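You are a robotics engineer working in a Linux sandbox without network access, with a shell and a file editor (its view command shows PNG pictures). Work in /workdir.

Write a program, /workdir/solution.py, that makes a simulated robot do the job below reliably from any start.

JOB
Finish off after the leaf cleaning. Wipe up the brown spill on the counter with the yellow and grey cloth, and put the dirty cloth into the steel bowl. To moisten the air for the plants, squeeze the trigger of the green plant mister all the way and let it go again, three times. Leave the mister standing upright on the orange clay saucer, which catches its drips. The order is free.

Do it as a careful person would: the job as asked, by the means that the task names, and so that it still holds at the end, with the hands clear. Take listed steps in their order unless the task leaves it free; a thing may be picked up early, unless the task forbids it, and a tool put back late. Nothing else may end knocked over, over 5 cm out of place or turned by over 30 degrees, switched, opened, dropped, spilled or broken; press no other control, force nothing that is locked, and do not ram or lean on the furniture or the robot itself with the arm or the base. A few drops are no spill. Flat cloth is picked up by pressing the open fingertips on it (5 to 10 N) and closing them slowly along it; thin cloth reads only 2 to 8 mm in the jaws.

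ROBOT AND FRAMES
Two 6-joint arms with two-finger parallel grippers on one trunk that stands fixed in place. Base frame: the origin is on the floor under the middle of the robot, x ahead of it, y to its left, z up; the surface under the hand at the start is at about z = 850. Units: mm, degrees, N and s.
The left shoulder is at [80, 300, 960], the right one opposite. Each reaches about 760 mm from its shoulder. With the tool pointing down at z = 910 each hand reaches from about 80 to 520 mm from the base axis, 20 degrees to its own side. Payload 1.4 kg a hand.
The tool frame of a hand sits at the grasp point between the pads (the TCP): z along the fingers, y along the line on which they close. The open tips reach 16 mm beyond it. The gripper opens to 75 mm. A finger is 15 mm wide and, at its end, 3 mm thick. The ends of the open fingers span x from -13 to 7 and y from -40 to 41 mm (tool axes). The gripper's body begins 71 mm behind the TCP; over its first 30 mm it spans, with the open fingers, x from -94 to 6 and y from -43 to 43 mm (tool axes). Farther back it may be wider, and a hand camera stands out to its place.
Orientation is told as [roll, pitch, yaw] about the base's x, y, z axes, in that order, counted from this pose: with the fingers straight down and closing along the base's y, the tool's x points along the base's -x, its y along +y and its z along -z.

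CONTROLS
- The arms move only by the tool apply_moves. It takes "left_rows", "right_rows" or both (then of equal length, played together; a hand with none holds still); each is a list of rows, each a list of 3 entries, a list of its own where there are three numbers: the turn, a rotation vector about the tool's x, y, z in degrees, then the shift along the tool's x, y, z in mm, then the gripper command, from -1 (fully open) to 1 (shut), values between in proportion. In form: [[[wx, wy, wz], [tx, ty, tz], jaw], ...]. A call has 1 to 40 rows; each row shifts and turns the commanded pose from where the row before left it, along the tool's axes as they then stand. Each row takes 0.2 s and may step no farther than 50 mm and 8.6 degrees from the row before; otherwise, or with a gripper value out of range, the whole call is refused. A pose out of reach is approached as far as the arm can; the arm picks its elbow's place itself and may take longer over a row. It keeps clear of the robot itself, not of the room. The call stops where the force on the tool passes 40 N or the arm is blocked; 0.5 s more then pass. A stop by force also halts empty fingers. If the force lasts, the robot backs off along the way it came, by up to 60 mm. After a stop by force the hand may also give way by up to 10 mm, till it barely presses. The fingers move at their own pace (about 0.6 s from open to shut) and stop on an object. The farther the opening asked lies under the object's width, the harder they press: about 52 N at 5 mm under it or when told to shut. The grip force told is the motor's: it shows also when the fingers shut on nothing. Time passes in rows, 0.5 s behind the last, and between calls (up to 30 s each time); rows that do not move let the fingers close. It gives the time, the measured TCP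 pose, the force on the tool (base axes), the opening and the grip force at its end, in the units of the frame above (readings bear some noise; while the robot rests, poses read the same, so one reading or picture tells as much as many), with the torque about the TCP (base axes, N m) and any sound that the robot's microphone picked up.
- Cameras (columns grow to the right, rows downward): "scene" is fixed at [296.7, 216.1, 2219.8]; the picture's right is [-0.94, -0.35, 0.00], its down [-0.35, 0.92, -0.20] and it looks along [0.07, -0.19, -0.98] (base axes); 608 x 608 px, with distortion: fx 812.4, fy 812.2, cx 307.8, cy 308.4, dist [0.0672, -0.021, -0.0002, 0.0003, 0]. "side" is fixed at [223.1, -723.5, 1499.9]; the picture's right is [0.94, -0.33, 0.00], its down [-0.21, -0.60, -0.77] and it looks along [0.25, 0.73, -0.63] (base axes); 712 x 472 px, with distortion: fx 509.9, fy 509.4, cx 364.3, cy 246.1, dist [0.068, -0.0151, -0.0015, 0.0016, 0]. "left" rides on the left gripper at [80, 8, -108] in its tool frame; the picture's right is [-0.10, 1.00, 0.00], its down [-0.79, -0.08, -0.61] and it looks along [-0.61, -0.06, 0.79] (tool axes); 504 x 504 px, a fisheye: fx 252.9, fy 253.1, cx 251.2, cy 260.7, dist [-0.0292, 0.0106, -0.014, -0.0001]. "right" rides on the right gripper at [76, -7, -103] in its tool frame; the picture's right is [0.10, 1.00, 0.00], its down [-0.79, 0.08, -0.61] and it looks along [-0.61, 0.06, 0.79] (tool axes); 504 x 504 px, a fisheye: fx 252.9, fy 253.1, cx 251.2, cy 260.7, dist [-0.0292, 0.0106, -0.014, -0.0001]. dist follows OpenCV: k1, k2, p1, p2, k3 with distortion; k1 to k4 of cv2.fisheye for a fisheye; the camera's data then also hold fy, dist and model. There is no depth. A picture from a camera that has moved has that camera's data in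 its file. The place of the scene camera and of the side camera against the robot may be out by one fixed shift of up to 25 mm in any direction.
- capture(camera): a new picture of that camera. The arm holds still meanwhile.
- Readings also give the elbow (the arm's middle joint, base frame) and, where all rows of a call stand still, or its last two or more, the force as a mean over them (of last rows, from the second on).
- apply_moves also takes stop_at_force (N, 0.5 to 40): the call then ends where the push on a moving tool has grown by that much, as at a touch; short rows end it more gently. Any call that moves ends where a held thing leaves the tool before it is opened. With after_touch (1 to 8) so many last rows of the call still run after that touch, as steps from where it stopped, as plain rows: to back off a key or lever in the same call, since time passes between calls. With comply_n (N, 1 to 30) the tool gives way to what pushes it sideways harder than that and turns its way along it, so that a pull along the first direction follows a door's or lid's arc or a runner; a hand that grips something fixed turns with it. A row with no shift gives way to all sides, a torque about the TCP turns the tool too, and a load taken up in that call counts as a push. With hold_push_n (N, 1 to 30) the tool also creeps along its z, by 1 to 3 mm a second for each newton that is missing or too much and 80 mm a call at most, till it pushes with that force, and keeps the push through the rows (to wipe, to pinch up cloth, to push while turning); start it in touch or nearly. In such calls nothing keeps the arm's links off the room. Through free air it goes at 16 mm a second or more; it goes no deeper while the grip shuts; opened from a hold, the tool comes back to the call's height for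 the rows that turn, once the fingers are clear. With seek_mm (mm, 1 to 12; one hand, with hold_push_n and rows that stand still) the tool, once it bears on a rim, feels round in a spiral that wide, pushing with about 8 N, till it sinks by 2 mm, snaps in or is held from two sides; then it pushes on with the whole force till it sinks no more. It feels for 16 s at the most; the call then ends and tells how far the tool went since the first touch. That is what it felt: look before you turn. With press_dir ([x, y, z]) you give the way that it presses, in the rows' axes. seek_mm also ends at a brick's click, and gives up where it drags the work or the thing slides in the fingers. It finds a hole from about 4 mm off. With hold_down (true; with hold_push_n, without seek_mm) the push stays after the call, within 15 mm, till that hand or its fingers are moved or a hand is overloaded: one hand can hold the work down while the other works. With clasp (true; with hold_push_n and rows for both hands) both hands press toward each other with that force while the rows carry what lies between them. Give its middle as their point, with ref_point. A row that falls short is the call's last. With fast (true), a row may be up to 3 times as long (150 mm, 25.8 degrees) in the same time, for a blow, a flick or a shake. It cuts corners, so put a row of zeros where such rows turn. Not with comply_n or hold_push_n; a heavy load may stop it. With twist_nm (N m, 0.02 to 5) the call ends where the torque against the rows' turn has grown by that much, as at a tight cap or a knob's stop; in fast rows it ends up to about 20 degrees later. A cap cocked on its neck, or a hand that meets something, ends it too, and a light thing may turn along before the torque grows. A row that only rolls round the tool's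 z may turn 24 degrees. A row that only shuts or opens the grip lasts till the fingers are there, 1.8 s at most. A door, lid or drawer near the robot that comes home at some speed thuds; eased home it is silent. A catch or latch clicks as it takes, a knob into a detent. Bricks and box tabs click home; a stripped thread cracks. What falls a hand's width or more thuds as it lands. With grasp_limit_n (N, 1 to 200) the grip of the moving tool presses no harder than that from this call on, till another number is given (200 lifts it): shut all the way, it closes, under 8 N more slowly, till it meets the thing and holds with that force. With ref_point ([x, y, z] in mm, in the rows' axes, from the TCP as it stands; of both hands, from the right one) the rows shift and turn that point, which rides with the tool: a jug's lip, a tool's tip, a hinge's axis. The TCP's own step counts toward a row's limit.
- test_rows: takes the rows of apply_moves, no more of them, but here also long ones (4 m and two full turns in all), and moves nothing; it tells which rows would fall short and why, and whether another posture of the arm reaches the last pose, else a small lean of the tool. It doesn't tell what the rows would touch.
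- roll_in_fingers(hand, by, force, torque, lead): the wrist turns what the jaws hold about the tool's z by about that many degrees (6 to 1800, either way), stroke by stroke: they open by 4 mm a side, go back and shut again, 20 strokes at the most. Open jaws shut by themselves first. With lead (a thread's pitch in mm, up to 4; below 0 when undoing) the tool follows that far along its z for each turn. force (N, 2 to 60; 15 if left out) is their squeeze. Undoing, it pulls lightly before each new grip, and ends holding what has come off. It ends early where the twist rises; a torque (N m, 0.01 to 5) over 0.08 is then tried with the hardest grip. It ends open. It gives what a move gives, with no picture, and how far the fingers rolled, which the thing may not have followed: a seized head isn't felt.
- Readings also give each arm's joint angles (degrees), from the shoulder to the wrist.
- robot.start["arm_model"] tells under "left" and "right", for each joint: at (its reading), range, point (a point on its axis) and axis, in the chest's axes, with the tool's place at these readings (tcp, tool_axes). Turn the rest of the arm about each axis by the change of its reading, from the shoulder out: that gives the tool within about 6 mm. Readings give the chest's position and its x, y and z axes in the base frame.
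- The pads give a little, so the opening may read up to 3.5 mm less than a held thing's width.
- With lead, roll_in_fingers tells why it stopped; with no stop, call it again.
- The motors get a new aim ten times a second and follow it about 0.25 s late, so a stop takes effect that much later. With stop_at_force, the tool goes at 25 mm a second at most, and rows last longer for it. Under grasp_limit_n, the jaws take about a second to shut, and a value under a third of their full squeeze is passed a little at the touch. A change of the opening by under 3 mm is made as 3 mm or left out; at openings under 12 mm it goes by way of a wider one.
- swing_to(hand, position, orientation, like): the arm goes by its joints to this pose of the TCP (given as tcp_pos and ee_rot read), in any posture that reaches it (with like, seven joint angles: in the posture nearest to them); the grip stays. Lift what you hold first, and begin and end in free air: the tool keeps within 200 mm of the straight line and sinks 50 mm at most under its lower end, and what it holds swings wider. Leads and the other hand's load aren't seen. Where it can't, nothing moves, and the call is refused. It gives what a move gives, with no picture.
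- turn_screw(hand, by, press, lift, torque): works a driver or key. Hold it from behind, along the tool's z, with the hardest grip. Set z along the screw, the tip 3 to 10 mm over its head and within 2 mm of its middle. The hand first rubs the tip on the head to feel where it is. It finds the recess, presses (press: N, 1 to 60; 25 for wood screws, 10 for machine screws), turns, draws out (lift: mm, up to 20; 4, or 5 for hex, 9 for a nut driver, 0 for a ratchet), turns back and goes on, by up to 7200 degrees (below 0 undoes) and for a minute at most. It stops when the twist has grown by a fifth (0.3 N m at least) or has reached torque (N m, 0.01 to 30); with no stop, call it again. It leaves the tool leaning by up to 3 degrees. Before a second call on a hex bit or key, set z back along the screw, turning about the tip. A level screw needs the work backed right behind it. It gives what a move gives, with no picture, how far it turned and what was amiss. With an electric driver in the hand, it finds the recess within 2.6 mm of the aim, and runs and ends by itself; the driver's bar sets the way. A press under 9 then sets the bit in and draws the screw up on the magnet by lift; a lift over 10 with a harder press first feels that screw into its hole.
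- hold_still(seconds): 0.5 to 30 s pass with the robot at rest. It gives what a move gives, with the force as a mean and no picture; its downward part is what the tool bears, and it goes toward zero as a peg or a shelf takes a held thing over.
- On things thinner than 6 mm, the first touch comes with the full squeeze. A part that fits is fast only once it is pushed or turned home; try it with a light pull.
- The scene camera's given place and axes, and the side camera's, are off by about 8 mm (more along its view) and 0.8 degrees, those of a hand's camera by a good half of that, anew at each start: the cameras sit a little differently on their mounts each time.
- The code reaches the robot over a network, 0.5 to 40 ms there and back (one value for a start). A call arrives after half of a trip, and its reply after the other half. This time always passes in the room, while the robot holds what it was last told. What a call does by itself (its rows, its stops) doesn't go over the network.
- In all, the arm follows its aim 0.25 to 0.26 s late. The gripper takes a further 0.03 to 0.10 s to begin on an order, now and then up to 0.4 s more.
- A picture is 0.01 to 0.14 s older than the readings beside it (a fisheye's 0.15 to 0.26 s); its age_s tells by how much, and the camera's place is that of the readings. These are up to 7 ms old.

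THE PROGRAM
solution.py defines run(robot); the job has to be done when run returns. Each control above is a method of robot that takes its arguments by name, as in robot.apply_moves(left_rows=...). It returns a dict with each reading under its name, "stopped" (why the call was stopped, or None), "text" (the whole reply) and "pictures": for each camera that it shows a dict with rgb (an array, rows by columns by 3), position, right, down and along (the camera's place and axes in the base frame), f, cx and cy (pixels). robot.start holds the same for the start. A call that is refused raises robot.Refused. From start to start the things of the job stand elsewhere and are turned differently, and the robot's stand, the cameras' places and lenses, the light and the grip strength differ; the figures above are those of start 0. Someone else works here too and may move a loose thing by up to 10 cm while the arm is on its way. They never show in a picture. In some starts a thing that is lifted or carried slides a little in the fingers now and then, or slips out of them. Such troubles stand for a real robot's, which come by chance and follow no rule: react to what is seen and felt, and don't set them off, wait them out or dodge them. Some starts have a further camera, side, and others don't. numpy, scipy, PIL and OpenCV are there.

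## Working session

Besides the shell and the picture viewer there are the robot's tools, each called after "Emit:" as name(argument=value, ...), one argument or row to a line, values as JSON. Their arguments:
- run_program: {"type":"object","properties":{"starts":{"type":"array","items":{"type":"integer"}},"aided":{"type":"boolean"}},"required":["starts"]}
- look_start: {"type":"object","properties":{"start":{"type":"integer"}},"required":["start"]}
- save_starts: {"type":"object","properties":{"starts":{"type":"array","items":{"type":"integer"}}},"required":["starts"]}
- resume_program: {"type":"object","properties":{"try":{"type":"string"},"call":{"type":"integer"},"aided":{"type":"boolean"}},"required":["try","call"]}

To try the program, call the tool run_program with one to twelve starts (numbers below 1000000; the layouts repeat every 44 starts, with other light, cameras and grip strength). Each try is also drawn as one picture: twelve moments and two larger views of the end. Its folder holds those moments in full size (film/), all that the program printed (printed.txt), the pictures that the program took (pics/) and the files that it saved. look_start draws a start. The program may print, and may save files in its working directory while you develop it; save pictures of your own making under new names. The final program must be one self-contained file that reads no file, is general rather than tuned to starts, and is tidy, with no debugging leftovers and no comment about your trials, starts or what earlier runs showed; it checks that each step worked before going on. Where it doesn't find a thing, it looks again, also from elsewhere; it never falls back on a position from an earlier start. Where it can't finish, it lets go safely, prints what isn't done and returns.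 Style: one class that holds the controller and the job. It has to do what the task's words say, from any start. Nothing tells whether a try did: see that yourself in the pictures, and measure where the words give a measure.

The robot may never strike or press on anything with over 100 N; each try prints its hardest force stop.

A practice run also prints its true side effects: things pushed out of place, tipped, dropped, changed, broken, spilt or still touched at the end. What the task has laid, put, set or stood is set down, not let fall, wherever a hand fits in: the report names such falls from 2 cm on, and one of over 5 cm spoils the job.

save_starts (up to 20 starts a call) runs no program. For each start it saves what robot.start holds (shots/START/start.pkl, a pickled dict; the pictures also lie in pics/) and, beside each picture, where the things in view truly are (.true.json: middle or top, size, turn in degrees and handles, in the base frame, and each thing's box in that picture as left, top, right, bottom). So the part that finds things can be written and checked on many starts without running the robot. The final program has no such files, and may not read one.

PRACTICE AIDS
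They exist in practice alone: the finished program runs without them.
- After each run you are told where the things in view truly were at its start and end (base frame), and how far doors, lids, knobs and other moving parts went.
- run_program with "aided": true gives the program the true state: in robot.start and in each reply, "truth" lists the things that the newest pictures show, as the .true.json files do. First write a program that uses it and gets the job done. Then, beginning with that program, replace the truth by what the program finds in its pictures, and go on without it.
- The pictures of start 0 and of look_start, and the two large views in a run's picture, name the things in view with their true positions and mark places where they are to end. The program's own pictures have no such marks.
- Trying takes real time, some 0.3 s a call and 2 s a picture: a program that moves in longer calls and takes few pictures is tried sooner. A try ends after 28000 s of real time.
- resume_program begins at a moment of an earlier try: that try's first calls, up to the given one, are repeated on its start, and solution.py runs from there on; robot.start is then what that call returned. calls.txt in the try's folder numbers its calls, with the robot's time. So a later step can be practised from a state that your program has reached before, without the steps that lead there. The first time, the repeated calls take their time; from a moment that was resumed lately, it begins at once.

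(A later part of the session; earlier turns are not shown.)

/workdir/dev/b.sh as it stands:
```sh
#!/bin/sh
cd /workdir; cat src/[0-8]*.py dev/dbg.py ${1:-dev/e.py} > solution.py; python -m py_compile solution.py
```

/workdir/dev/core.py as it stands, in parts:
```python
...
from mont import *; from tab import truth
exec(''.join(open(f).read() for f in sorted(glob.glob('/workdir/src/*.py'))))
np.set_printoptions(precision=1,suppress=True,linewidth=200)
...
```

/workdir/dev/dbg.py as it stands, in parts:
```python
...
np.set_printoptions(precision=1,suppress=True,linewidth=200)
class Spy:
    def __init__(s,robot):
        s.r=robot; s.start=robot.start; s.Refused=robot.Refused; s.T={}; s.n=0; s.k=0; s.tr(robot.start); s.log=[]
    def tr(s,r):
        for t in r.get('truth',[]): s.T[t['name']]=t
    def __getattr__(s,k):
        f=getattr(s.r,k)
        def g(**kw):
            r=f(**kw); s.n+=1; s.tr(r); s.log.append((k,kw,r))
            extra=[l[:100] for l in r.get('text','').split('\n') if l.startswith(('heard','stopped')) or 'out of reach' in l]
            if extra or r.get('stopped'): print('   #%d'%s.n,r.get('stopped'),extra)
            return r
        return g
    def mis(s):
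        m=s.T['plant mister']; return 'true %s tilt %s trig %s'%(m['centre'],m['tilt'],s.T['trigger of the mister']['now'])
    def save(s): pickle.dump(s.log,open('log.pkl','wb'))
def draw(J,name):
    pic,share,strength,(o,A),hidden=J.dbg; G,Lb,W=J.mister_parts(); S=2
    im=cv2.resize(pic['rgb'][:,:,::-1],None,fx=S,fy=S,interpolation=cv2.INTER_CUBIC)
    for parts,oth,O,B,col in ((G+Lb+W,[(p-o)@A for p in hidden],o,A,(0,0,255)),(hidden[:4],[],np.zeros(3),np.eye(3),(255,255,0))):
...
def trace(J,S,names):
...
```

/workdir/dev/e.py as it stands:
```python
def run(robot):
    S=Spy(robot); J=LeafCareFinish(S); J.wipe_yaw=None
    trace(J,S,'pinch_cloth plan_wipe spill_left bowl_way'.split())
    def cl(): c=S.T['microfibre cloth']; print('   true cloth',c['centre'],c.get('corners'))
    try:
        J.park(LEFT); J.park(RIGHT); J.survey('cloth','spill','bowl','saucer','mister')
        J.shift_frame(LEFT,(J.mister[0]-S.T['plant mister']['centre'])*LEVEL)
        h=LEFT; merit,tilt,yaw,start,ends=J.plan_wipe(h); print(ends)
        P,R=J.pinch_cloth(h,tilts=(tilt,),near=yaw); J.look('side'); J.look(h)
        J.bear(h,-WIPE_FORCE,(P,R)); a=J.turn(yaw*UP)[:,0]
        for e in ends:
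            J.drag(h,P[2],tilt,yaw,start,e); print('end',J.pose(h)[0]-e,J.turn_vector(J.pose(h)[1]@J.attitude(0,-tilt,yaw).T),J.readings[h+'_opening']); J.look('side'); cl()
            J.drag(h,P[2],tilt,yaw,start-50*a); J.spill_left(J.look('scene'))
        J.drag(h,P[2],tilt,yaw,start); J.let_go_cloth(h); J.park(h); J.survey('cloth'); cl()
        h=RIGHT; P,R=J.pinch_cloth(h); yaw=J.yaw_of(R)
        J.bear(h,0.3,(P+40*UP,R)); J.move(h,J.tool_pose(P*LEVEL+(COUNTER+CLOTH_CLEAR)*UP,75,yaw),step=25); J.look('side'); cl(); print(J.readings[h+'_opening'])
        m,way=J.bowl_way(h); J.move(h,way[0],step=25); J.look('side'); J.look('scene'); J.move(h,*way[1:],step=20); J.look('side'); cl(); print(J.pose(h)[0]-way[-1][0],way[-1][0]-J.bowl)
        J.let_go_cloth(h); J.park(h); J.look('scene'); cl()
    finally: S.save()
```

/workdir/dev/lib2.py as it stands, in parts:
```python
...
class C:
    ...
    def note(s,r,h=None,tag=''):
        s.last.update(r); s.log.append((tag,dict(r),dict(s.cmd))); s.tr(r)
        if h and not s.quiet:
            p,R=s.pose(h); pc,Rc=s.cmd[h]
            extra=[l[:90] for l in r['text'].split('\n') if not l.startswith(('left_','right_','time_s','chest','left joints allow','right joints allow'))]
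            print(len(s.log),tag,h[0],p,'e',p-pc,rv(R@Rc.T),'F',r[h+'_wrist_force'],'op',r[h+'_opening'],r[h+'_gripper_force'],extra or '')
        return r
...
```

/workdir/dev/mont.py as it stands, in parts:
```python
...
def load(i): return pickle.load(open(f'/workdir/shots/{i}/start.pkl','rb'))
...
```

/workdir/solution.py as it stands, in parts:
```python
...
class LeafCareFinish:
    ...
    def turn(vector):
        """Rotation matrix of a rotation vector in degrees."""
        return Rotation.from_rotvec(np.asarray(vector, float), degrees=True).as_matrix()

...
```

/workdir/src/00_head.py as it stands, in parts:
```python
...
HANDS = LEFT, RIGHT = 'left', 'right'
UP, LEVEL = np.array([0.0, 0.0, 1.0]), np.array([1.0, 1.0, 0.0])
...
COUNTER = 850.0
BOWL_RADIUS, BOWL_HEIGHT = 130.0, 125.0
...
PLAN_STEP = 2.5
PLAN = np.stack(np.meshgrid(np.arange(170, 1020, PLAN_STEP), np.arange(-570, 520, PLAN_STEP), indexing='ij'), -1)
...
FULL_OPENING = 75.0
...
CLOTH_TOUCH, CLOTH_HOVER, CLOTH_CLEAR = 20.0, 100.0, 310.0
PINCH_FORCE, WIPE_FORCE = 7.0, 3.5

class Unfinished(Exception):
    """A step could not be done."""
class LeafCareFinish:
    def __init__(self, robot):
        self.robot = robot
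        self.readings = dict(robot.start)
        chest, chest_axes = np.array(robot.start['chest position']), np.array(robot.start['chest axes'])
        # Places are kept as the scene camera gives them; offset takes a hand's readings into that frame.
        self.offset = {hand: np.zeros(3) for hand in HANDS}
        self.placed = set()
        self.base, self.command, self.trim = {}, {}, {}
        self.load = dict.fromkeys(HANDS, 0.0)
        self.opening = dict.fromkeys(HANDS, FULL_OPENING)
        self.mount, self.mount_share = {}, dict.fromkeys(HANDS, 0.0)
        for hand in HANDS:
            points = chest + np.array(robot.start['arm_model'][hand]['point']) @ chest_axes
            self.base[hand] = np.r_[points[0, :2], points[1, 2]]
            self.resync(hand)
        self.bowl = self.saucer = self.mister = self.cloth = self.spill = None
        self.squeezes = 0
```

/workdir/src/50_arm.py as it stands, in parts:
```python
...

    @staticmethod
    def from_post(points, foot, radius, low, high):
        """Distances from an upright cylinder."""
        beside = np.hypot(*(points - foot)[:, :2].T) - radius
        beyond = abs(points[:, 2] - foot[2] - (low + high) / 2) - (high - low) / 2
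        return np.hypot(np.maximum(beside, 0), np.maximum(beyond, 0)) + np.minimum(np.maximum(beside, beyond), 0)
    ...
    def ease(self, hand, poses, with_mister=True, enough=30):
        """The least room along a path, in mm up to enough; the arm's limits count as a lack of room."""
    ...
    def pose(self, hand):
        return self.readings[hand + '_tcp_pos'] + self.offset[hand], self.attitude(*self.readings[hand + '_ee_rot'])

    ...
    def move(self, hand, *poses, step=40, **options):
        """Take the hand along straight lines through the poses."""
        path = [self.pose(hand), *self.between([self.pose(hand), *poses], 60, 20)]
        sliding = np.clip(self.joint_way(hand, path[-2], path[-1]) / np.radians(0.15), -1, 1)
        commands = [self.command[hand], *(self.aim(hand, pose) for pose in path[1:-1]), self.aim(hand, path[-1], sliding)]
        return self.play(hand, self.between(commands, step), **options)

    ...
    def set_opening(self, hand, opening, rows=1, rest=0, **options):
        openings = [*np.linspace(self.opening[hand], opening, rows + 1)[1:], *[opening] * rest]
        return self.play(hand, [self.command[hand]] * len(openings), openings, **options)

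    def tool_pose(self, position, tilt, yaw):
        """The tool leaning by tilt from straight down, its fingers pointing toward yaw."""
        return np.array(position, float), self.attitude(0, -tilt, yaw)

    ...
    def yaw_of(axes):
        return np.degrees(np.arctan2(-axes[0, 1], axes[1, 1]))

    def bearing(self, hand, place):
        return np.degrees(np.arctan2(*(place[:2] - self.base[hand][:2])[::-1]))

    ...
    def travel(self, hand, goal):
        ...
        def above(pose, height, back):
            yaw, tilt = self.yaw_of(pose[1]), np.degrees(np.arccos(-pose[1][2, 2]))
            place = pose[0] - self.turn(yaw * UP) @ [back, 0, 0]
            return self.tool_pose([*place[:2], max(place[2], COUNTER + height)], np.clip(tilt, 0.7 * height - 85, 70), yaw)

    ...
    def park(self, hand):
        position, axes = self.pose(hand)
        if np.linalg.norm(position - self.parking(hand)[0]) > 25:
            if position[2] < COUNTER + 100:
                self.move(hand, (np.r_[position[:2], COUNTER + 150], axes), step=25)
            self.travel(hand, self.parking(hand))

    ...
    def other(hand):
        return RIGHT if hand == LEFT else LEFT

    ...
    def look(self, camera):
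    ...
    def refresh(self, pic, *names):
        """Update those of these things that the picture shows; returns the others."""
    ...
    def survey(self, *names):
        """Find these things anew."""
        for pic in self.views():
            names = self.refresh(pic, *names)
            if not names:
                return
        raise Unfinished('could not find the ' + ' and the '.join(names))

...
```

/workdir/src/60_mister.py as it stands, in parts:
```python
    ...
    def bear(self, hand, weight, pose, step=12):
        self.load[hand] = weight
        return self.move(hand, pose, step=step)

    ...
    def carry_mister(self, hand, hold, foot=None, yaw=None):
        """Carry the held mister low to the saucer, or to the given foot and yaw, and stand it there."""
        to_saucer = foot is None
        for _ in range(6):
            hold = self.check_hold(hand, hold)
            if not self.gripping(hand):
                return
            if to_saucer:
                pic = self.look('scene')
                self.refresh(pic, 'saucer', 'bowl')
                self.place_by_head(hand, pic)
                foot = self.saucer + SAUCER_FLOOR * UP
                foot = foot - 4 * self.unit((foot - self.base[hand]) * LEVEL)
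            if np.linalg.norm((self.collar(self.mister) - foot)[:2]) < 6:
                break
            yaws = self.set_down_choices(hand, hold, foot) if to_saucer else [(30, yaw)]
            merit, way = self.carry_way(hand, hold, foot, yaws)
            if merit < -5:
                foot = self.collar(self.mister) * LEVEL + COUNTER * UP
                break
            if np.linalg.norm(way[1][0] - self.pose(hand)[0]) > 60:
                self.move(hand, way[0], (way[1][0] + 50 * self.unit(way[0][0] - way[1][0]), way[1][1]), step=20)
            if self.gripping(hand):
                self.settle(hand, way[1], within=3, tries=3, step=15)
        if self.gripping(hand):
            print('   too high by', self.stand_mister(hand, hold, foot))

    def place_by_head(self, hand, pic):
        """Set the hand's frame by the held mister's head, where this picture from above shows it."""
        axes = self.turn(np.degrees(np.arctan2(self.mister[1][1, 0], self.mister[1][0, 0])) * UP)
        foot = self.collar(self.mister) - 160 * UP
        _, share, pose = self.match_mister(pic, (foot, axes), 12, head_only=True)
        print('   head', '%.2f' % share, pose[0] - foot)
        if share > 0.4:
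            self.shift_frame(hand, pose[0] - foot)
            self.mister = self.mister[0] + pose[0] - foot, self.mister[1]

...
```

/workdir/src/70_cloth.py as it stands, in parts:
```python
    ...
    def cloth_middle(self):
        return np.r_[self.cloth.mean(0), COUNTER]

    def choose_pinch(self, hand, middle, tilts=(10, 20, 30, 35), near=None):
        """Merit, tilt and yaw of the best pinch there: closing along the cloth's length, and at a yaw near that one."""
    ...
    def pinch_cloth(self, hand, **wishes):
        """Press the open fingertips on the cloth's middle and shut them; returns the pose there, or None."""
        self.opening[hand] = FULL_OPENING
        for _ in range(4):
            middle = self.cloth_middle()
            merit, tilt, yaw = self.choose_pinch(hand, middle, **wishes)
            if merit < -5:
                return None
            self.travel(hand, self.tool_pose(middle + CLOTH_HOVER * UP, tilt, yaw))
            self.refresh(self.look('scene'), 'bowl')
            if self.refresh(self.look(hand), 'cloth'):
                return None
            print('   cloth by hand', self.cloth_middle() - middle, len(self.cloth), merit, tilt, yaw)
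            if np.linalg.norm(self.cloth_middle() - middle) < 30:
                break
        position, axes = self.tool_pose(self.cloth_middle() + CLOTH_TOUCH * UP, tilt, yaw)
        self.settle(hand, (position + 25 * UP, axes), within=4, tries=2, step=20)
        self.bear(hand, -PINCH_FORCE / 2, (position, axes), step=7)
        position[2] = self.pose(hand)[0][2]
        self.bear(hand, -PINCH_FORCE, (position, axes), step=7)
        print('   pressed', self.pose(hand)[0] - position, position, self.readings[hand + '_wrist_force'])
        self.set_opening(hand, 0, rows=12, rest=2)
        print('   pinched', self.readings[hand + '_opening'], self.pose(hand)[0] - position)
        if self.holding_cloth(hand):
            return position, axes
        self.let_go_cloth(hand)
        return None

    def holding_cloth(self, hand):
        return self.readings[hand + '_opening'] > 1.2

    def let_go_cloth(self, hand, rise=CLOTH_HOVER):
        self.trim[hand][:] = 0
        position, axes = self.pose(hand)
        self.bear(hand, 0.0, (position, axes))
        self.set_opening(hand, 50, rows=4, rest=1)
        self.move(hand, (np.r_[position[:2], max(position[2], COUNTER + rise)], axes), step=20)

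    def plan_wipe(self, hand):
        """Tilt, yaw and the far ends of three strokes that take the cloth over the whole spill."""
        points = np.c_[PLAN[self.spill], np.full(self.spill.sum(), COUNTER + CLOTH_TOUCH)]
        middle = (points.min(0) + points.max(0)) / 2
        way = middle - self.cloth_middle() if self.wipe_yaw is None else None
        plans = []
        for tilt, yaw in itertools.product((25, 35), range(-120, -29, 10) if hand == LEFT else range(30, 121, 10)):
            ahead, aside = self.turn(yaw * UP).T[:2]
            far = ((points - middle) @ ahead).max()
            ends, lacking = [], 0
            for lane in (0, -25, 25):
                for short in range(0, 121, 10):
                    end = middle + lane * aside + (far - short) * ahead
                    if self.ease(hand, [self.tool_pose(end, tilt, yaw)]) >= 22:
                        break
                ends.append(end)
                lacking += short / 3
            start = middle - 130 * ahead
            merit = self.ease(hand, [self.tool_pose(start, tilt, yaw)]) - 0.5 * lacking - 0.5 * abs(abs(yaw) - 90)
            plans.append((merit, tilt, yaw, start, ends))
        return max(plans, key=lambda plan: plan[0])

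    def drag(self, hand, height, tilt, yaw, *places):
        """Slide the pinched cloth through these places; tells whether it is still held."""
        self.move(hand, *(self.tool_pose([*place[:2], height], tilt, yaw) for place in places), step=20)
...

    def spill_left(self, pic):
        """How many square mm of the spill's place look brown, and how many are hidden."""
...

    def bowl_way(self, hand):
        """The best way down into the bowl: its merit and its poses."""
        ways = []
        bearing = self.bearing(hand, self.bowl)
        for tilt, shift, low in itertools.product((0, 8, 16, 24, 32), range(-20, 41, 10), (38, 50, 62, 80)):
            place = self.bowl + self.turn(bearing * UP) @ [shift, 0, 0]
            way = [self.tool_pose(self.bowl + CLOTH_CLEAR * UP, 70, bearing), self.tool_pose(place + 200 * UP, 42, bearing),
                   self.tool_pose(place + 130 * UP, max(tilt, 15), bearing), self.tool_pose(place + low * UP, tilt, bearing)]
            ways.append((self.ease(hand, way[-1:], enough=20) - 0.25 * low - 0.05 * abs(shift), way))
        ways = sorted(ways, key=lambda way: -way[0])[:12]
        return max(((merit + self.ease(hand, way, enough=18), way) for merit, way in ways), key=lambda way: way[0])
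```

View /workdir/start0/pics/000_scene.png

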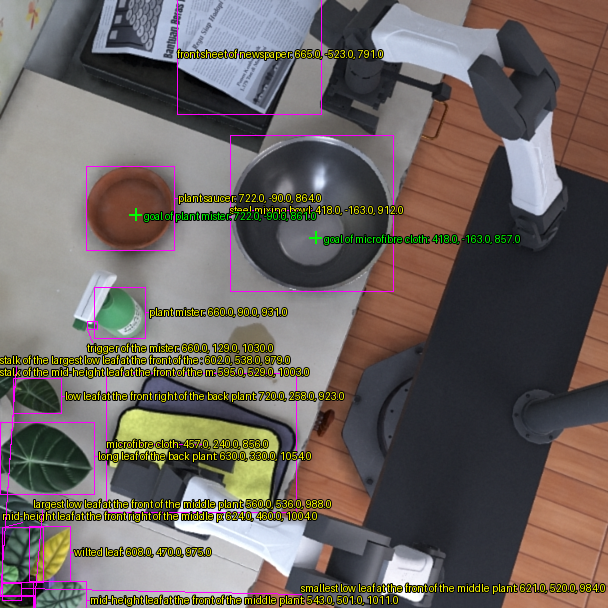

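View /workdir/start0/pics/000_side.png

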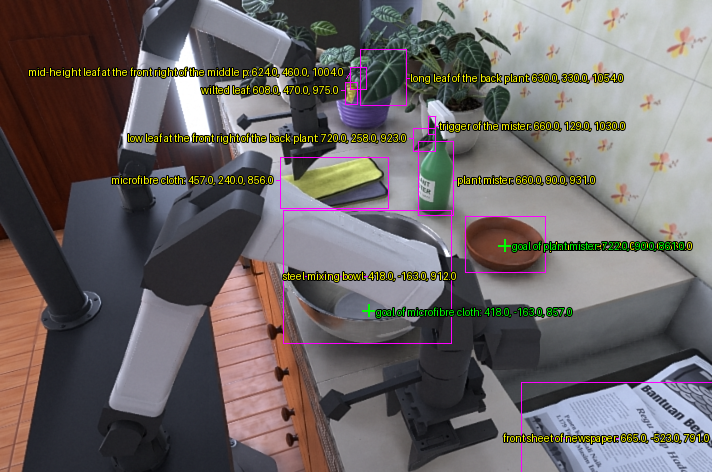

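```bash
cd /workdir && python - <<'EOF'
import re
p='src/70_cloth.py'; s=open(p).read()
s=s.replace("        way = middle - self.cloth_middle() if self.wipe_yaw is None else None\n","")
s=s.replace("""            print('   cloth by hand', self.cloth_middle() - middle, len(self.cloth), merit, tilt, yaw)\n""","""            note('   cloth by hand', self.cloth_middle() - middle, len(self.cloth), merit, tilt, yaw)\n""")
s=s.replace("print('   pressed'","note('   pressed'").replace("print('   pinched'","note('   pinched'")
a=s.index("    def bowl_way")
bw=s[a:]
s=s[:a]+'''    def hand_over_place(self, hand, tilt, yaw):
        """Where this hand can leave the cloth so that the other one reaches it."""
        def merit(place):
            reach = min(self.ease(hand, [self.tool_pose(place + CLOTH_TOUCH * UP, tilt, yaw)]),
                        self.choose_pinch(self.other(hand), place, tilts=(20, 35))[0])
            return reach + 0.1 * min(np.linalg.norm(place - self.bowl), 280) - 0.03 * np.linalg.norm(place - spill)

        spill = np.r_[PLAN[self.spill].mean(0), COUNTER]
        return max((spill + [x, y, 0] for x in (-10, 30) for y in range(-20, 131, 30)), key=merit)

    def wipe_strokes(self, hand, pinch):
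        """Slide the pinched cloth over the spill, lane by lane; tells whether the spill is gone."""
        height, yaw = pinch[0][2], self.yaw_of(pinch[1])
        self.bear(hand, -WIPE_FORCE, pinch)
        for _ in range(3):
            for lane in range(3):
                self.refresh(self.look('scene'), 'bowl')
                _, tilt, yaw, start, ends = self.plan_wipe(hand)
                if not self.drag(hand, height, tilt, yaw, start, ends[lane], start):
                    return False
            if not self.drag(hand, height, tilt, yaw, start - self.turn(yaw * UP) @ [50, 0, 0]):
                return False
            if self.spill_gone():
                self.drag(hand, height, tilt, yaw, self.hand_over_place(hand, tilt, yaw))
                return True
        return False

    def spill_gone(self):
        brown, hidden = self.spill_left(self.look('scene'))
        return brown < 40 and hidden < 0.25 * self.spill.sum() * PLAN_STEP ** 2

    def wipe(self):
        if self.spill is None:
            self.survey('spill')
        for _ in range(5):
            self.survey('cloth', 'bowl', 'saucer', 'mister')
            _, tilt, yaw, _, _ = self.plan_wipe(LEFT)
            pinch = self.pinch_cloth(LEFT, tilts=(tilt,), near=yaw)
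            wiped = pinch is not None and self.wipe_strokes(LEFT, pinch)
            if pinch is not None:
                self.let_go_cloth(LEFT)
            self.park(LEFT)
            if wiped:
                return
        raise Unfinished('the spill is not wiped up')

'''+bw.rstrip()+'''

    def cloth_in_bowl(self):
        """Whether the cloth shows through the bowl's mouth and nowhere else."""
        eye = np.array(self.robot.start['pictures']['scene']['position'])
        at_rim = self.cloth + (eye[:2] - self.cloth) * (BOWL_HEIGHT - 10) / (eye[2] - COUNTER - 10)
        return np.mean(np.linalg.norm(at_rim - self.bowl[:2], axis=1) < BOWL_RADIUS) > 0.98

    def carry_cloth(self, hand, pinch):
        """Lift the pinched cloth, lower it into the bowl and let it go there."""
        position, axes = pinch
        self.bear(hand, CLOTH_WEIGHT, (position + 40 * UP, axes))
        if not self.holding_cloth(hand):
            return self.let_go_cloth(hand)
        self.move(hand, self.tool_pose([*position[:2], COUNTER + CLOTH_CLEAR], 75, self.yaw_of(axes)), step=25)
        for _ in range(3):
            self.refresh(self.look('scene'), 'bowl')
            way = self.bowl_way(hand)[1]
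            if not self.holding_cloth(hand) or np.linalg.norm(way[0][0] - self.pose(hand)[0]) < 20:
                break
            self.move(hand, way[0], step=25)
        if not self.holding_cloth(hand):
            return self.set_opening(hand, FULL_OPENING)
        self.move(hand, *way[1:], step=20)
        self.let_go_cloth(hand, rise=0)
        self.move(hand, *way[2:0:-1], step=25)

    def stow_cloth(self):
        for _ in range(6):
            self.survey('cloth', 'bowl', 'saucer', 'mister')
            if self.cloth_in_bowl():
                return
            pinch = self.pinch_cloth(RIGHT)
            if pinch is not None:
                self.carry_cloth(RIGHT, pinch)
            self.park(RIGHT)
        raise Unfinished('the cloth is not in the bowl')

'''
open(p,'w').write(s)
p='src/60_mister.py'; s=open(p).read()
s=s.replace("print('   too high","note('   too high").replace("print('   head'","note('   head'")
open(p,'w').write(s)
p='src/00_head.py'; s=open(p).read()
s=s.replace("PINCH_FORCE, WIPE_FORCE = 7.0, 3.5","PINCH_FORCE, WIPE_FORCE, CLOTH_WEIGHT = 7.0, 3.5, 0.3")
s=s.replace("        self.squeezes = 0\n","        self.vertical = UP\n        self.squeezes = 0\n")
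open(p,'w').write(s)
p='src/50_arm.py'; s=open(p).read()
s=s.replace("""                self.move(hand, (np.r_[position[:2], COUNTER + 150], axes), step=25)
""","""                raised = self.tool_pose([*position[:2], COUNTER + 150], max(self.tilt_of(axes), 12), self.yaw_of(axes))
                self.move(hand, raised, step=25)
""")
s=s.replace("""    def bearing(self""","""    @staticmethod
    def tilt_of(axes):
        return np.degrees(np.arccos(np.clip(-axes[2, 2], -1, 1)))

    def bearing(self""")
s=s.replace("self.yaw_of(pose[1]), np.degrees(np.arccos(-pose[1][2, 2]))","self.yaw_of(pose[1]), self.tilt_of(pose[1])")
open(p,'w').write(s)
open('src/80_job.py','w').write('''    # ------------------------------------------------------------------ the job

    def free_hands(self):
        """Put down whatever is held, and take the hands away."""
        for hand in HANDS:
            self.load[hand] = 0.0
            self.set_opening(hand, FULL_OPENING, rows=4)
            self.park(hand)

    def attempt(self, step):
        """Do one step; returns what kept it from being done, or None."""
        try:
            step()
        except (Unfinished, self.robot.Refused) as trouble:
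            try:
                self.free_hands()
            except (Unfinished, self.robot.Refused):
                pass
            return str(trouble)
        return None

    def finish(self):
        self.refresh(self.look('scene'), 'spill', 'cloth')
        steps = {'misting': self.mist, 'mister on the saucer': self.place_mister,
                 'wiping': self.wipe, 'cloth in the bowl': self.stow_cloth}
        troubles = {name: self.attempt(step) for name, step in steps.items()}
        troubles['mister on the saucer'] = self.attempt(self.place_mister)
        for name, trouble in troubles.items():
            if trouble:
                print(f'Not done: {name} ({trouble})')
''')
open('src/90_run.py','w').write('''

def run(robot):
    LeafCareFinish(robot).finish()
''')
p='dev/dbg.py'; s=open(p).read()
s=s.replace("print(","note(")
s=s.replace("class Spy:","LOG=[]\ndef note(*a): LOG.append(' '.join(str(x) for x in a))\nclass Spy:")
s=s.replace("def save(s): pickle.dump(s.log,open('log.pkl','wb'))","def save(s):\n        pickle.dump([(k,kw,{a:b for a,b in r.items() if a!='pictures'}|{'pictures':{c:{a:b for a,b in p.items() if a!='rgb'} for c,p in r.get('pictures',{}).items()}}) for k,kw,r in s.log],open('log.pkl','wb')); open('notes.txt','w').write('\\n'.join(LOG)+'\\n')")
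open(p,'w').write(s)
open('dev/e.py','w').write('''
def run(robot):
    import time
    S=Spy(robot); J=LeafCareFinish(S); t=time.process_time()
    trace(J,S,'sight_mister choose_grip approach_mister enclose_mister squeeze lift_mister carry_way let_go_mister on_saucer staging_place pinch_cloth plan_wipe spill_left bowl_way hand_over_place cloth_in_bowl attempt drag'.split())
    try: J.finish()
    finally:
        S.save()
        print('calls',S.n,'t',J.readings['time_s'],'cpu %.0f'%(time.process_time()-t),'clicks',sum('click' in r.get('text','') for _,_,r in S.log),'stops',[(i+1,r['stopped'][:30]) for i,(_,_,r) in enumerate(S.log) if r.get('stopped')],'reach',[i+1 for i,(_,_,r) in enumerate(S.log) if 'out of reach' in r.get('text','')],'heard',[(i+1,l[7:30]) for i,(_,_,r) in enumerate(S.log) for l in r.get('text','').split('\\n') if l.startswith('heard') and 'click' not in l])
''')
EOF
sed -i "s#glob.glob('/workdir/src/\*.py'))))#glob.glob('/workdir/src/*.py'))))\nnote=print#" dev/core.py; dev/b.sh; wc solution.py
```

```text
 1227  7245 64484 solution.py
```

Emit:
run_program(
  starts=[1,35],
  aided=true,
)

```text
start 1: the program ran to its end; ended at 179 s after 123 calls; force stops 0; side effects: none; picture: runs/013_start1/film.png
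truly, at the start (base frame, mm): microfibre cloth middle [457.0, 190.0, 856.0], its own corners [[582.0, 112.0, 853.0], [598.0, 179.0, 858.0], [346.0, 129.0, 859.0], [323.0, 117.0, 854.0]], 57% lying open; steel mixing bowl middle [422.0, -210.0, 912.0], turned 170.0 degrees; trigger of the mister middle [660.0, 79.0, 1030.0], turned to -0.0 degrees (shut 0.0, open 20.0); plant mister middle [660.0, 40.0, 931.0], turned -90.0 degrees; plant saucer middle [782.0, -128.0, 864.0], turned 66.0 degrees; mid-height leaf at the front of the middle plant middle [543.0, 451.0, 1011.0], turned to 0.0 degrees (shut 0.0, open 55.0); wilted leaf middle [608.0, 420.0, 975.0], turned -90.0 degrees; largest low leaf at the front of the middle plant middle [560.0, 486.0, 988.0], turned to 0.0 degrees (shut 0.0, open 55.0); mid-height leaf at the front right of the middle p middle [624.0, 410.0, 1004.0], turned to 0.3 degrees (shut 0.0, open 55.0); long leaf of the back plant middle [630.0, 280.0, 1054.0], turned to 0.4 degrees (shut 0.0, open 55.0); stalk of the mid-height leaf at the front of the m middle [595.0, 479.0, 1003.0], turned to 0.1 degrees (shut 0.0, open -45.0); stalk of the largest low leaf at the front of the  middle [602.0, 488.0, 979.0], turned to 0.0 degrees (shut 0.0, open -45.0); second largest low leaf at the front of the middle middle [578.0, 513.0, 982.0], turned to -0.0 degrees (shut 0.0, open 55.0); smallest low leaf at the front of the middle plant middle [621.0, 470.0, 984.0], turned to 0.0 degrees (shut 0.0, open 55.0); stalk of the mid-height leaf at the front right of middle [635.0, 451.0, 989.0], turned to 0.0 degrees (shut 0.0, open -45.0); stalk of the smallest low leaf at the front of the middle [631.0, 478.0, 973.0], turned to -0.0 degrees (shut 0.0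, open 45.0)
truly, at the end (base frame, mm): microfibre cloth middle [397.0, -220.0, 885.0], its own corners [[404.0, -270.0, 865.0], [393.0, -249.0, 862.0], [359.0, -150.0, 892.0], [374.0, -197.0, 856.0]], 17% lying open; steel mixing bowl middle [422.0, -210.0, 912.0], turned 170.0 degrees; trigger of the mister middle [774.0, -99.0, 1038.0], turned to -0.0 degrees (shut 0.0, open 20.0); plant mister middle [785.0, -137.0, 939.0], turned -73.0 degrees; plant saucer middle [782.0, -128.0, 864.0], turned 66.0 degrees; mid-height leaf at the front of the middle plant middle [543.0, 451.0, 1011.0], turned to 0.0 degrees (shut 0.0, open 55.0); wilted leaf middle [608.0, 420.0, 975.0], turned -90.0 degrees; mid-height leaf at the front right of the middle p middle [624.0, 410.0, 1004.0], turned to 0.3 degrees (shut 0.0, open 55.0); long leaf of the back plant middle [630.0, 280.0, 1054.0], turned to 0.4 degrees (shut 0.0, open 55.0); high leaf at the front right of the middle plant middle [635.0, 455.0, 1031.0], turned to 0.0 degrees (shut 0.0, open 55.0); larger mid-height leaf at the front left of the ba middle [672.0, 370.0, 1028.0], turned to 0.1 degrees (shut 0.0, open 55.0); larger high leaf at the front left of the back pla middle [707.0, 383.0, 1074.0], turned to 0.0 degrees (shut 0.0, open 55.0); silver dragon alocasia in the purple pot middle [655.0, 485.0, 912.0], turned -90.0 degrees; stalk of the long leaf of the back plant middle [722.0, 287.0, 1033.0], turned to 0.1 degrees (shut 0.0, open -45.0); low leaf at the back of the middle plant middle [712.0, 470.0, 994.0], turned to 0.0 degrees (shut 0.0, open 55.0); low leaf at the front of the back plant middle [718.0, 320.0, 951.0], turned to 0.0 degrees (shut 0.0, open 55.0)
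truly, parts that move: trigger of the mister turns from 0 (shut) to 20 (open) degrees: -0 at the start, -0 to 20 on the way, -0 at the end; mid-height leaf at the front of the middle plant turns from 0 (shut) to 55 (open) degrees: 0 at the start, 0 to 0 on the way, 0 at the end; largest low leaf at the front of the middle plant turns from 0 (shut) to 55 (open) degrees: 0 at the start, 0 to 0 on the way, 0 at the end; mid-height leaf at the front right of the middle p turns from 0 (shut) to 55 (open) degrees: 0.3 at the start, 0.3 to 0.3 on the way, 0.3 at the end; long leaf of the back plant turns from 0 (shut) to 55 (open) degrees: 0.4 at the start, 0.4 to 0.4 on the way, 0.4 at the end; stalk of the mid-height leaf at the front of the m turns from 0 (shut) to -45 (open) degrees: 0.1 at the start, 0.1 to 0.1 on the way, 0.1 at the end; stalk of the largest low leaf at the front of the  turns from 0 (shut) to -45 (open) degrees: 0 at the start, 0 to 0 on the way, 0 at the end; second largest low leaf at the front of the middle turns from 0 (shut) to 55 (open) degrees: -0 at the start, -0 to -0 on the way, -0 at the end
calls 123 t 178.6 cpu 11 clicks 3 stops [] reach [] heard []

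start 35: the program ran to its end; ended at 150 s after 101 calls; force stops 0; side effects: mister trigger was pressed out of turn; picture: runs/013_start35/film.png
truly, at the start (base frame, mm): microfibre cloth middle [507.0, 240.0, 856.0], its own corners [[632.0, 162.0, 853.0], [648.0, 229.0, 858.0], [396.0, 179.0, 859.0], [373.0, 167.0, 854.0]], 57% lying open; steel mixing bowl middle [511.0, -161.0, 912.0], turned -179.0 degrees; trigger of the mister middle [710.0, 129.0, 1030.0], turned to -0.0 degrees (shut 0.0, open 20.0); plant mister middle [710.0, 90.0, 931.0], turned -90.0 degrees; plant saucer middle [783.0, -198.0, 864.0], turned 22.0 degrees; mid-height leaf at the front of the middle plant middle [593.0, 501.0, 1011.0], turned to 0.0 degrees (shut 0.0, open 55.0); wilted leaf middle [658.0, 470.0, 975.0], turned -90.0 degrees; long leaf of the back plant middle [680.0, 330.0, 1054.0], turned to 0.4 degrees (shut 0.0, open 55.0); largest low leaf at the front of the middle plant middle [610.0, 536.0, 988.0], turned to 0.0 degrees (shut 0.0, open 55.0); mid-height leaf at the front right of the middle p middle [674.0, 460.0, 1004.0], turned to 0.3 degrees (shut 0.0, open 55.0); stalk of the mid-height leaf at the front of the m middle [645.0, 529.0, 1003.0], turned to 0.1 degrees (shut 0.0, open -45.0); stalk of the largest low leaf at the front of the  middle [652.0, 538.0, 979.0], turned to 0.0 degrees (shut 0.0, open -45.0); second largest low leaf at the front of the middle middle [628.0, 563.0, 982.0], turned to -0.0 degrees (shut 0.0, open 55.0); smallest low leaf at the front of the middle plant middle [671.0, 520.0, 984.0], turned to 0.0 degrees (shut 0.0, open 55.0); stalk of the mid-height leaf at the front right of middle [685.0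, 501.0, 989.0], turned to 0.0 degrees (shut 0.0, open -45.0); low leaf at the front right of the left plant middle [430.0, 659.0, 952.0], turned to 0.5 degrees (shut 0.0, open 55.0)
truly, at the end (base frame, mm): microfibre cloth middle [510.0, -164.0, 882.0], its own corners [[485.0, -208.0, 860.0], [539.0, -227.0, 876.0], [449.0, -106.0, 892.0], [436.0, -147.0, 880.0]], 18% lying open; steel mixing bowl middle [510.0, -162.0, 912.0], turned -177.0 degrees; trigger of the mister middle [692.0, 98.0, 1030.0], turned to -0.0 degrees (shut 0.0, open 20.0); plant mister middle [722.0, 73.0, 931.0], turned -38.0 degrees; plant saucer middle [783.0, -198.0, 864.0], turned 22.0 degrees; mid-height leaf at the front of the middle plant middle [593.0, 501.0, 1011.0], turned to 0.0 degrees (shut 0.0, open 55.0); low leaf at the front right of the left plant middle [430.0, 659.0, 952.0], turned to 0.5 degrees (shut 0.0, open 55.0); dark leaf of the left plant middle [551.0, 613.0, 1040.0], turned to 0.8 degrees (shut 0.0, open 55.0); wilted leaf middle [658.0, 470.0, 975.0], turned -90.0 degrees; mid-height leaf at the front right of the left pla middle [489.0, 681.0, 1027.0], turned to 0.0 degrees (shut 0.0, open 55.0); long leaf of the back plant middle [680.0, 330.0, 1054.0], turned to 0.4 degrees (shut 0.0, open 55.0); high leaf at the front of the middle plant middle [619.0, 571.0, 1029.0], turned to 0.1 degrees (shut 0.0, open 55.0); stalk of the mid-height leaf at the front of the m middle [645.0, 529.0, 1003.0], turned to 0.1 degrees (shut 0.0, open -45.0); mid-height leaf at the front right of the middle p middle [674.0, 460.0, 1004.0], turned to 0.3 degrees (shut 0.0, open 55.0); second largest low leaf at the front of the middle middle [628.0, 563.0, 982.0], turned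 to -0.0 degrees (shut 0.0, open 55.0); smaller high leaf at the front of the left plant middle [436.0, 733.0, 1077.0], turned to 0.1 degrees (shut 0.0, open 55.0)
truly, parts that move: trigger of the mister turns from 0 (shut) to 20 (open) degrees: -0 at the start, -0 to 20 on the way, -0 at the end; mid-height leaf at the front of the middle plant turns from 0 (shut) to 55 (open) degrees: 0 at the start, 0 to 0 on the way, 0 at the end; long leaf of the back plant turns from 0 (shut) to 55 (open) degrees: 0.4 at the start, 0.4 to 0.4 on the way, 0.4 at the end; largest low leaf at the front of the middle plant turns from 0 (shut) to 55 (open) degrees: 0 at the start, 0 to 0 on the way, 0 at the end; mid-height leaf at the front right of the middle p turns from 0 (shut) to 55 (open) degrees: 0.3 at the start, 0.3 to 0.3 on the way, 0.3 at the end; stalk of the mid-height leaf at the front of the m turns from 0 (shut) to -45 (open) degrees: 0.1 at the start, 0.1 to 0.1 on the way, 0.1 at the end; stalk of the largest low leaf at the front of the  turns from 0 (shut) to -45 (open) degrees: 0 at the start, 0 to 0 on the way, 0 at the end; second largest low leaf at the front of the middle turns from 0 (shut) to 55 (open) degrees: -0 at the start, -0 to -0 on the way, -0 at the end
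Not done: misting (the trigger is out of reach)
Not done: mister on the saucer (the mister is out of reach)
calls 101 t 149.8 cpu 12 clicks 2 stops [] reach [37, 38] heard []
```

```bash
cd /workdir && cut -c1-220 runs/013_start35/notes.txt; echo; grep -v ' fit ' runs/013_start1/notes.txt | cut -c1-200
```

```text
#2 choose_grip left -> (30.0 -90)
#2 choose_grip right -> (-12.4 -78)
#7 fit 1 l 0.95 foot [712.4  87.2 865.7] rot [-0.2 -3.5  2. ] TCP [ 10.3 110.7 145.1] op 75.1 true [710.0, 90.0, 931.0] tilt 0 trig -0.0
#9 fit 2 l 0.96 foot [725.5  80.7 850.9] rot [-0.1 -3.1  1.9] TCP [ 13.9  65.3 153.5] op 75.1 true [710.0, 90.0, 931.0] tilt 0 trig -0.0
#11 fit 3 l 1.00 foot [719.5  77.6 847.6] rot [-0.1 -3.   1.3] TCP [ 16.8  30.4 158.1] op 75.1 true [710.0, 90.0, 931.0] tilt 0 trig -0.0
#11 approach_mister left -> True
#15 fit 4 l 1.00 foot [720.1  75.  850.2] rot [-0.6 -2.7  6.3] TCP [ 18.6  -2.9 152.7] op 75.1 true [712.0, 87.0, 931.0] tilt 1 trig -0.0
#15 enclose_mister left -> True
   #16 None ['heard: click']
#17 squeeze left -> True
#18 fit 5 l 0.95 foot [719.8  81.1 849.7] rot [-0.3 -3.4 11.7] TCP [ 15.3  -7.  152. ] op 75.1 true [711.0, 93.0, 931.0] tilt 0 trig -0.0
#18 enclose_mister left -> True
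   #19 None ['heard: click']
#20 squeeze left -> True
#21 fit 6 l 0.98 foot [720.6  78.7 850.1] rot [-0.6 -3.2 15.2] TCP [ 17.8  -8.1 152.7] op 74.9 true [712.0, 92.0, 931.0] tilt 0 trig -0.0
#24 fit 7 l 1.00 foot [719.3  73.1 849.5] rot [-0.7 -2.5 21.8] TCP [ 21.8  -5.9 152.1] op 74.9 true [714.0, 89.0, 931.0] tilt 0 trig -0.0
#27 fit 8 l 0.98 foot [720.4  69.7 849.6] rot [-0.8 -2.9 30.2] TCP [ 20.9  -6.8 152.6] op 74.9 true [716.0, 84.0, 931.0] tilt 0 trig -0.0
#30 fit 9 l 0.94 foot [721.   65.5 847.5] rot [-0.8 -2.2 38.6] TCP [ 20.9  -5.9 154.6] op 74.9 true [718.0, 79.0, 931.0] tilt 0 trig -0.0
#33 fit 10 l 0.86 foot [723.7  59.3 845.3] rot [-1.1 -2.1 38.1] TCP [ 21.7  -3.1 152.2] op 74.9 true [721.0, 76.0, 931.0] tilt 0 trig -0.0
#36 fit 11 l 0.88 foot [723.7  60.1 847.7] rot [-0.8 -1.8 42.3] TCP [ 18.1  -3.8 145.2] op 74.9 true [721.0, 75.0, 931.0] tilt 0 trig -0.0
   #37 None ['left hand out of reach, approached as far as the arm can: row 2 (row 2: the arm is stretched; short ']
   #38 None ['left hand out of reach, approached as far as the arm can: row 1 (row 1: the arm is stretched; short ']
#39 fit 12 l 0.99 foot [727.4  54.4 847.8] rot [-1.8 -1.9 50.4] TCP [ 21.7  -5.9 156.4] op 74.9 true [722.0, 74.0, 931.0] tilt 1 trig -0.0
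#39 enclose_mister left -> False
#41 choose_grip left -> (-23.8 -96)
#41 choose_grip right -> (-20.6 -96)
#44 attempt -> the trigger is out of reach
#45 on_saucer -> False
#45 choose_grip right -> (-21.2 -84)
#45 choose_grip left -> (-41.5 -102)
#47 attempt -> the mister is out of reach
#48 plan_wipe left -> (20.0 35 -90 [485.  168.8 870. ])
   cloth by hand [19.  10.4  0. ] 4225 25.747603529363033 35 -86.17110761290908
   pressed [-3.7 -0.  -2.9] [523.4 251.4 860.6] [-2.8, 0.3, 8.9]
   pinched 8.8 [ 4.1 -0.9 -3.7]
#55 pinch_cloth left -> [523.4 251.4 860.6]/[103.3 110.4 -32.6]
#57 plan_wipe left -> (20.0 35 -90 [485.  168.8 870. ])
#58 drag left -> True
#59 plan_wipe left -> (20.0 35 -90 [485.  168.8 870. ])
#60 drag left -> True
#61 plan_wipe left -> (20.0 35 -90 [485.  168.8 870. ])
#62 drag left -> True
#63 drag left -> True
#64 spill_left -> (0.0 0.0)
#64 hand_over_place left -> [475.9  86.2 850. ]
#65 drag left -> True
#70 attempt -> None
#71 cloth_in_bowl -> False
   cloth by hand [ -5.5 -12.2   0. ] 3225 22.668618296936383 35 56.34932642132575
   pressed [-3.6 -0.5 -3.2] [456.1  91.1 857.6] [-0.7, -0.4, 8.3]
   pinched 12.6 [-0.7  2.5 -3.7]
#78 pinch_cloth right -> [456.1  91.1 857.6]/[-69.7 130.1  22. ]
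#81 bowl_way right -> (28.0 ([ 505.  -178.2 1160. ]/[-16.2 109.1  11.3] [ 514.6 -175.3 1050. ]/[-20.3 136.8   7.8] [ 514.6 -175.3  980. ]/[-24.3 163.3   3.2] [ 514.6 -175.3  888. ]/[-25.3 170.2   1.8]))
#83 bowl_way right -> (24.0 ([ 506.9 -176.  1160. ]/[-16.4 109.1  11.5] [ 516.4 -173.1 1050. ]/[-20.5 136.7   7.9] [ 516.4 -173.1  980. ]/[-24.5 163.3   3.2] [ 516.4 -173.1  888. ]/[-25.6 170.2   1.8]))
#92 cloth_in_bowl -> True
#92 attempt -> None
#95 on_saucer -> False
#95 choose_grip right -> (-273.4 102)
#95 choose_grip left -> (30.0 90)
#95 choose_grip left -> (30.0 90)
#95 choose_grip right -> (-59.1 102)
#95 choose_grip right -> (-16.8 102)
#95 choose_grip right -> (25.8 96)
#95 choose_grip right -> (30.0 90)
#95 choose_grip right -> (30.0 90)
#95 choose_grip right -> (30.0 90)
#95 choose_grip right -> (-378.6 90)
#95 choose_grip right -> (12.3 102)
#95 choose_grip right -> (30.0 90)
#95 choose_grip right -> (30.0 90)
#95 choose_grip right -> (22.7 84)
#95 choose_grip right -> (11.6 78)
#95 choose_grip right -> (-379.7 90)
#95 choose_grip right -> (5.6 102)
#95 choose_grip right -> (27.5 90)
#95 choose_grip right -> (30.0 90)
#95 choose_grip right -> (30.0 90)
#95 choose_grip right -> (21.6 78)
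#95 choose_grip right -> (-46.5 102)
#95 choose_grip right -> (-0.4 102)
#95 choose_grip right -> (25.8 96)
#95 choose_grip right -> (30.0 90)
#95 choose_grip right -> (30.0 90)
#95 choose_grip right -> (27.8 90)
#95 choose_grip right -> (-93.4 102)
#95 choose_grip right -> (-11.3 102)
#95 choose_grip right -> (25.8 96)
#95 choose_grip right -> (30.0 90)
#95 choose_grip right -> (30.0 90)
#95 choose_grip right -> (30.0 90)
#95 choose_grip right -> (-33.7 102)
#95 choose_grip right -> (21.6 102)
#95 choose_grip right -> (30.0 90)
#95 choose_grip right -> (21.6 78)
#95 choose_grip right -> (11.6 78)
#95 choose_grip right -> (-17.6 90)
#95 choose_grip right -> (-379.6 90)
#95 choose_grip right -> (21.6 102)
#95 choose_grip right -> (30.0 90)
#95 choose_grip right -> (30.0 90)
#95 choose_grip right -> (21.6 78)
#95 choose_grip right -> (6.9 78)
#95 choose_grip right -> (-39.6 102)
#95 choose_grip right -> (16.8 102)
#95 choose_grip right -> (30.0 90)
#95 choose_grip right -> (30.0 90)
#95 choose_grip right -> (30.0 90)
#95 choose_grip right -> (17.9 78)
#95 choose_grip right -> (-83.9 102)
#95 choose_grip right -> (-3.2 102)
#95 choose_grip right -> (25.8 96)
#95 choose_grip right -> (30.0 90)
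#95 choose_grip right -> (30.0 90)
#95 choose_grip right -> (25.8 84)
#95 choose_grip right -> (-129.5 102)
#95 choose_grip right -> (-48.0 102)
#95 choose_grip right -> (21.6 102)
#95 choose_grip right -> (30.0 90)
#95 choose_grip right -> (30.0 90)
#95 choose_grip right -> (30.0 90)
#95 choose_grip right -> (-16.5 102)
#95 choose_grip right -> (23.7 96)
#95 choose_grip right -> (21.6 90)
#95 choose_grip right -> (12.0 78)
#95 choose_grip right -> (-14.2 78)
#95 choose_grip right -> (-23.9 102)
#95 choose_grip right -> (21.6 102)
#95 choose_grip right -> (30.0 90)
#95 choose_grip right -> (22.6 84)
#95 choose_grip right -> (11.6 78)
#95 choose_grip right -> (-18.9 96)
#95 choose_grip right -> (-38.3 102)
#95 choose_grip right -> (21.6 102)
#95 choose_grip right -> (30.0 90)
#95 choose_grip right -> (30.0 90)
#95 choose_grip right -> (21.6 78)
#95 choose_grip right -> (-2.0 78)
#95 choose_grip right -> (-79.9 102)
#95 choose_grip right -> (-0.9 102)
#95 choose_grip right -> (25.8 96)
#95 choose_grip right -> (30.0 90)
#95 choose_grip right -> (28.6 90)
#95 choose_grip right -> (15.7 78)
#95 choose_grip right -> (-122.9 102)
#95 choose_grip right -> (-42.9 102)
#95 choose_grip right -> (21.6 102)
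#95 choose_grip right -> (30.0 90)
#95 choose_grip right -> (30.0 90)
#95 choose_grip right -> (25.8 84)
#95 choose_grip right -> (-167.2 102)
#95 choose_grip right -> (-86.4 102)
#95 choose_grip right -> (-15.5 102)
#95 choose_grip right -> (23.6 96)
#95 choose_grip right -> (30.0 90)
#95 choose_grip right -> (30.0 90)
#95 choose_grip right -> (21.6 78)
#95 choose_grip right -> (1.0 102)
#95 choose_grip right -> (22.6 90)
#95 choose_grip right -> (15.9 84)
#95 choose_grip right -> (-3.1 78)
#95 choose_grip right -> (-7.1 102)
#95 choose_grip right -> (25.8 96)
#95 choose_grip right -> (25.8 84)
#95 choose_grip right -> (14.1 84)
#95 choose_grip right -> (-15.6 78)
#95 choose_grip right -> (-42.7 102)
#95 choose_grip right -> (21.6 102)
#95 choose_grip right -> (30.0 90)
#95 choose_grip right -> (24.6 84)
#95 choose_grip right -> (11.6 78)
#95 choose_grip right -> (-81.5 102)
#95 choose_grip right -> (-4.5 102)
#95 choose_grip right -> (25.8 96)
#95 choose_grip right -> (30.0 90)
#95 choose_grip right -> (21.6 78)
#95 choose_grip right -> (-10.7 78)
#95 choose_grip right -> (-121.7 102)
#95 choose_grip right -> (-43.6 102)
#95 choose_grip right -> (21.6 102)
#95 choose_grip right -> (30.0 90)
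#95 choose_grip right -> (28.5 90)
#95 choose_grip right -> (15.0 78)
#95 choose_grip right -> (-163.5 102)
#95 choose_grip right -> (-84.2 102)
#95 choose_grip right -> (-16.5 102)
#95 choose_grip right -> (21.6 102)
#95 choose_grip right -> (30.0 90)
#95 choose_grip right -> (25.0 84)
#95 choose_grip right -> (-8.6 78)
#95 choose_grip right -> (-206.5 102)
#95 choose_grip right -> (-126.4 102)
#95 choose_grip right -> (-56.9 102)
#95 choose_grip right -> (-5.1 102)
#95 choose_grip right -> (21.6 102)
#95 choose_grip right -> (30.0 90)
#95 choose_grip right -> (20.0 78)
#95 choose_grip right -> (12.8 102)
#95 choose_grip right -> (21.2 90)
#95 choose_grip right -> (11.6 78)
#95 choose_grip right -> (-19.0 102)
#95 choose_grip right -> (22.1 96)
#95 choose_grip right -> (19.9 90)
#95 choose_grip right -> (2.7 78)
#95 choose_grip right -> (-52.8 102)
#95 choose_grip right -> (20.2 102)
#95 choose_grip right -> (29.3 90)
#95 choose_grip right -> (15.9 78)
#95 choose_grip right -> (-88.5 102)
#95 choose_grip right -> (-13.9 102)
#95 choose_grip right -> (25.8 96)
#95 choose_grip right -> (25.8 84)
#95 choose_grip right -> (11.7 78)
#95 choose_grip right -> (-125.9 102)
#95 choose_grip right -> (-49.9 102)
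#95 choose_grip right -> (12.2 102)
#95 choose_grip right -> (30.0 90)
#95 choose_grip right -> (21.6 78)
#95 choose_grip right -> (-164.9 102)
#95 choose_grip right -> (-87.6 102)
#95 choose_grip right -> (-23.3 102)
#95 choose_grip right -> (21.1 102)
#95 choose_grip right -> (28.7 90)
#95 choose_grip right -> (13.0 78)
#95 choose_grip right -> (-205.4 102)
#95 choose_grip right -> (-126.9 102)
#95 choose_grip right -> (-60.7 102)
#95 choose_grip right -> (-13.5 102)
#95 choose_grip right -> (9.2 102)
#95 choose_grip right -> (11.0 84)
#95 choose_grip right -> (-247.2 102)
#95 choose_grip right -> (-167.8 102)
#95 choose_grip right -> (-99.8 102)
#95 choose_grip right -> (-50.0 102)
#95 choose_grip right -> (-24.1 102)
#95 choose_grip right -> (-13.8 90)
#95 staging_place left -> ([680.  60. 850.] 0)
#97 approach_mister left -> False
#98 on_saucer -> False
#98 choose_grip right -> (-20.9 -84)
#98 choose_grip left -> (-42.5 -102)
#101 attempt -> the mister is out of reach

#2 choose_grip left -> (30.0 -90)
#2 choose_grip right -> (30.0 -90)
#11 approach_mister left -> True
#16 enclose_mister left -> True
   #17 None ['heard: click']
#18 squeeze left -> True
#22 enclose_mister left -> True
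   #23 None ['heard: click']
#24 squeeze left -> True
#28 enclose_mister left -> True
   #29 None ['heard: click']
#30 squeeze left -> True
#32 attempt -> None
#33 on_saucer -> False
#33 choose_grip right -> (30.0 -90)
#42 approach_mister right -> True
#55 enclose_mister right -> True
#61 lift_mister right -> [152.5  -2.8  -2.6]/[-72.8 -66.1  72. ]
   head 0.29 [1.7 1.6 0. ]
#63 carry_way right -> (29.4 ([ 743.2  -24.4 1044.4]/[-10.1  88.8  11.1] [ 804.6 -125.1 1044.4]/[-9.1 88.9 10.2]))
   head -0.06 [10.2 -7.   0. ]
   too high by 1.6194848379893756
#76 let_go_mister right -> None
#78 on_saucer -> True
#78 attempt -> None
#79 plan_wipe left -> (30.0 35 -90 [450. 145. 870.])
   cloth by hand [6.6 0.5 0. ] 4637 25.66810583053246 35 -83.55694833717796
   pressed [-3.6  2.3 -1.3] [477.3 218.1 865.4] [0.7, 1.1, 8.6]
   pinched 8.6 [ 0.5  0.2 -0.9]
#86 pinch_cloth left -> [477.3 218.1 865.4]/[100.5 112.4 -31.7]
#88 plan_wipe left -> (30.0 35 -90 [450. 145. 870.])
#89 drag left -> True
#90 plan_wipe left -> (30.0 35 -90 [450. 145. 870.])
#91 drag left -> True
#92 plan_wipe left -> (30.0 35 -90 [450. 145. 870.])
#93 drag left -> True
#94 drag left -> True
#95 spill_left -> (0.0 0.0)
#95 hand_over_place left -> [443.  119.4 850. ]
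#96 drag left -> True
#101 attempt -> None
#102 cloth_in_bowl -> False
   cloth by hand [-6.9 15.8  0. ] 4458 24.468981752056266 35 78.81343494431152
   pressed [-1.8  0.9 -0.4] [435.1 154.3 873.9] [-0.2, -0.3, 7.9]
   pinched 11.2 [ 0.7  3.3 -1. ]
#110 pinch_cloth right -> [435.1 154.3 873.9]/[-95.3 116.   30.1]
#113 bowl_way right -> (28.5 ([ 433.3 -209.7 1160. ]/[-11.2 109.6   7.9] [ 433.3 -209.7 1050. ]/[-14.1 137.4   5.4] [ 433.3 -209.7  980. ]/[-16.9 164.2   2.2] [ 433.3 -209.7  888. ]/[  18.4 -179.1   -
#115 bowl_way right -> (28.5 ([ 431.2 -203.  1160. ]/[-12.3 109.5   8.6] [ 431.2 -203.  1050. ]/[-15.4 137.3   5.9] [ 431.2 -203.   980. ]/[-18.4 164.    2.4] [ 431.2 -203.   888. ]/[  20.1 -178.9   -
#122 cloth_in_bowl -> True
#122 attempt -> None
#123 on_saucer -> True
#123 attempt -> None
```

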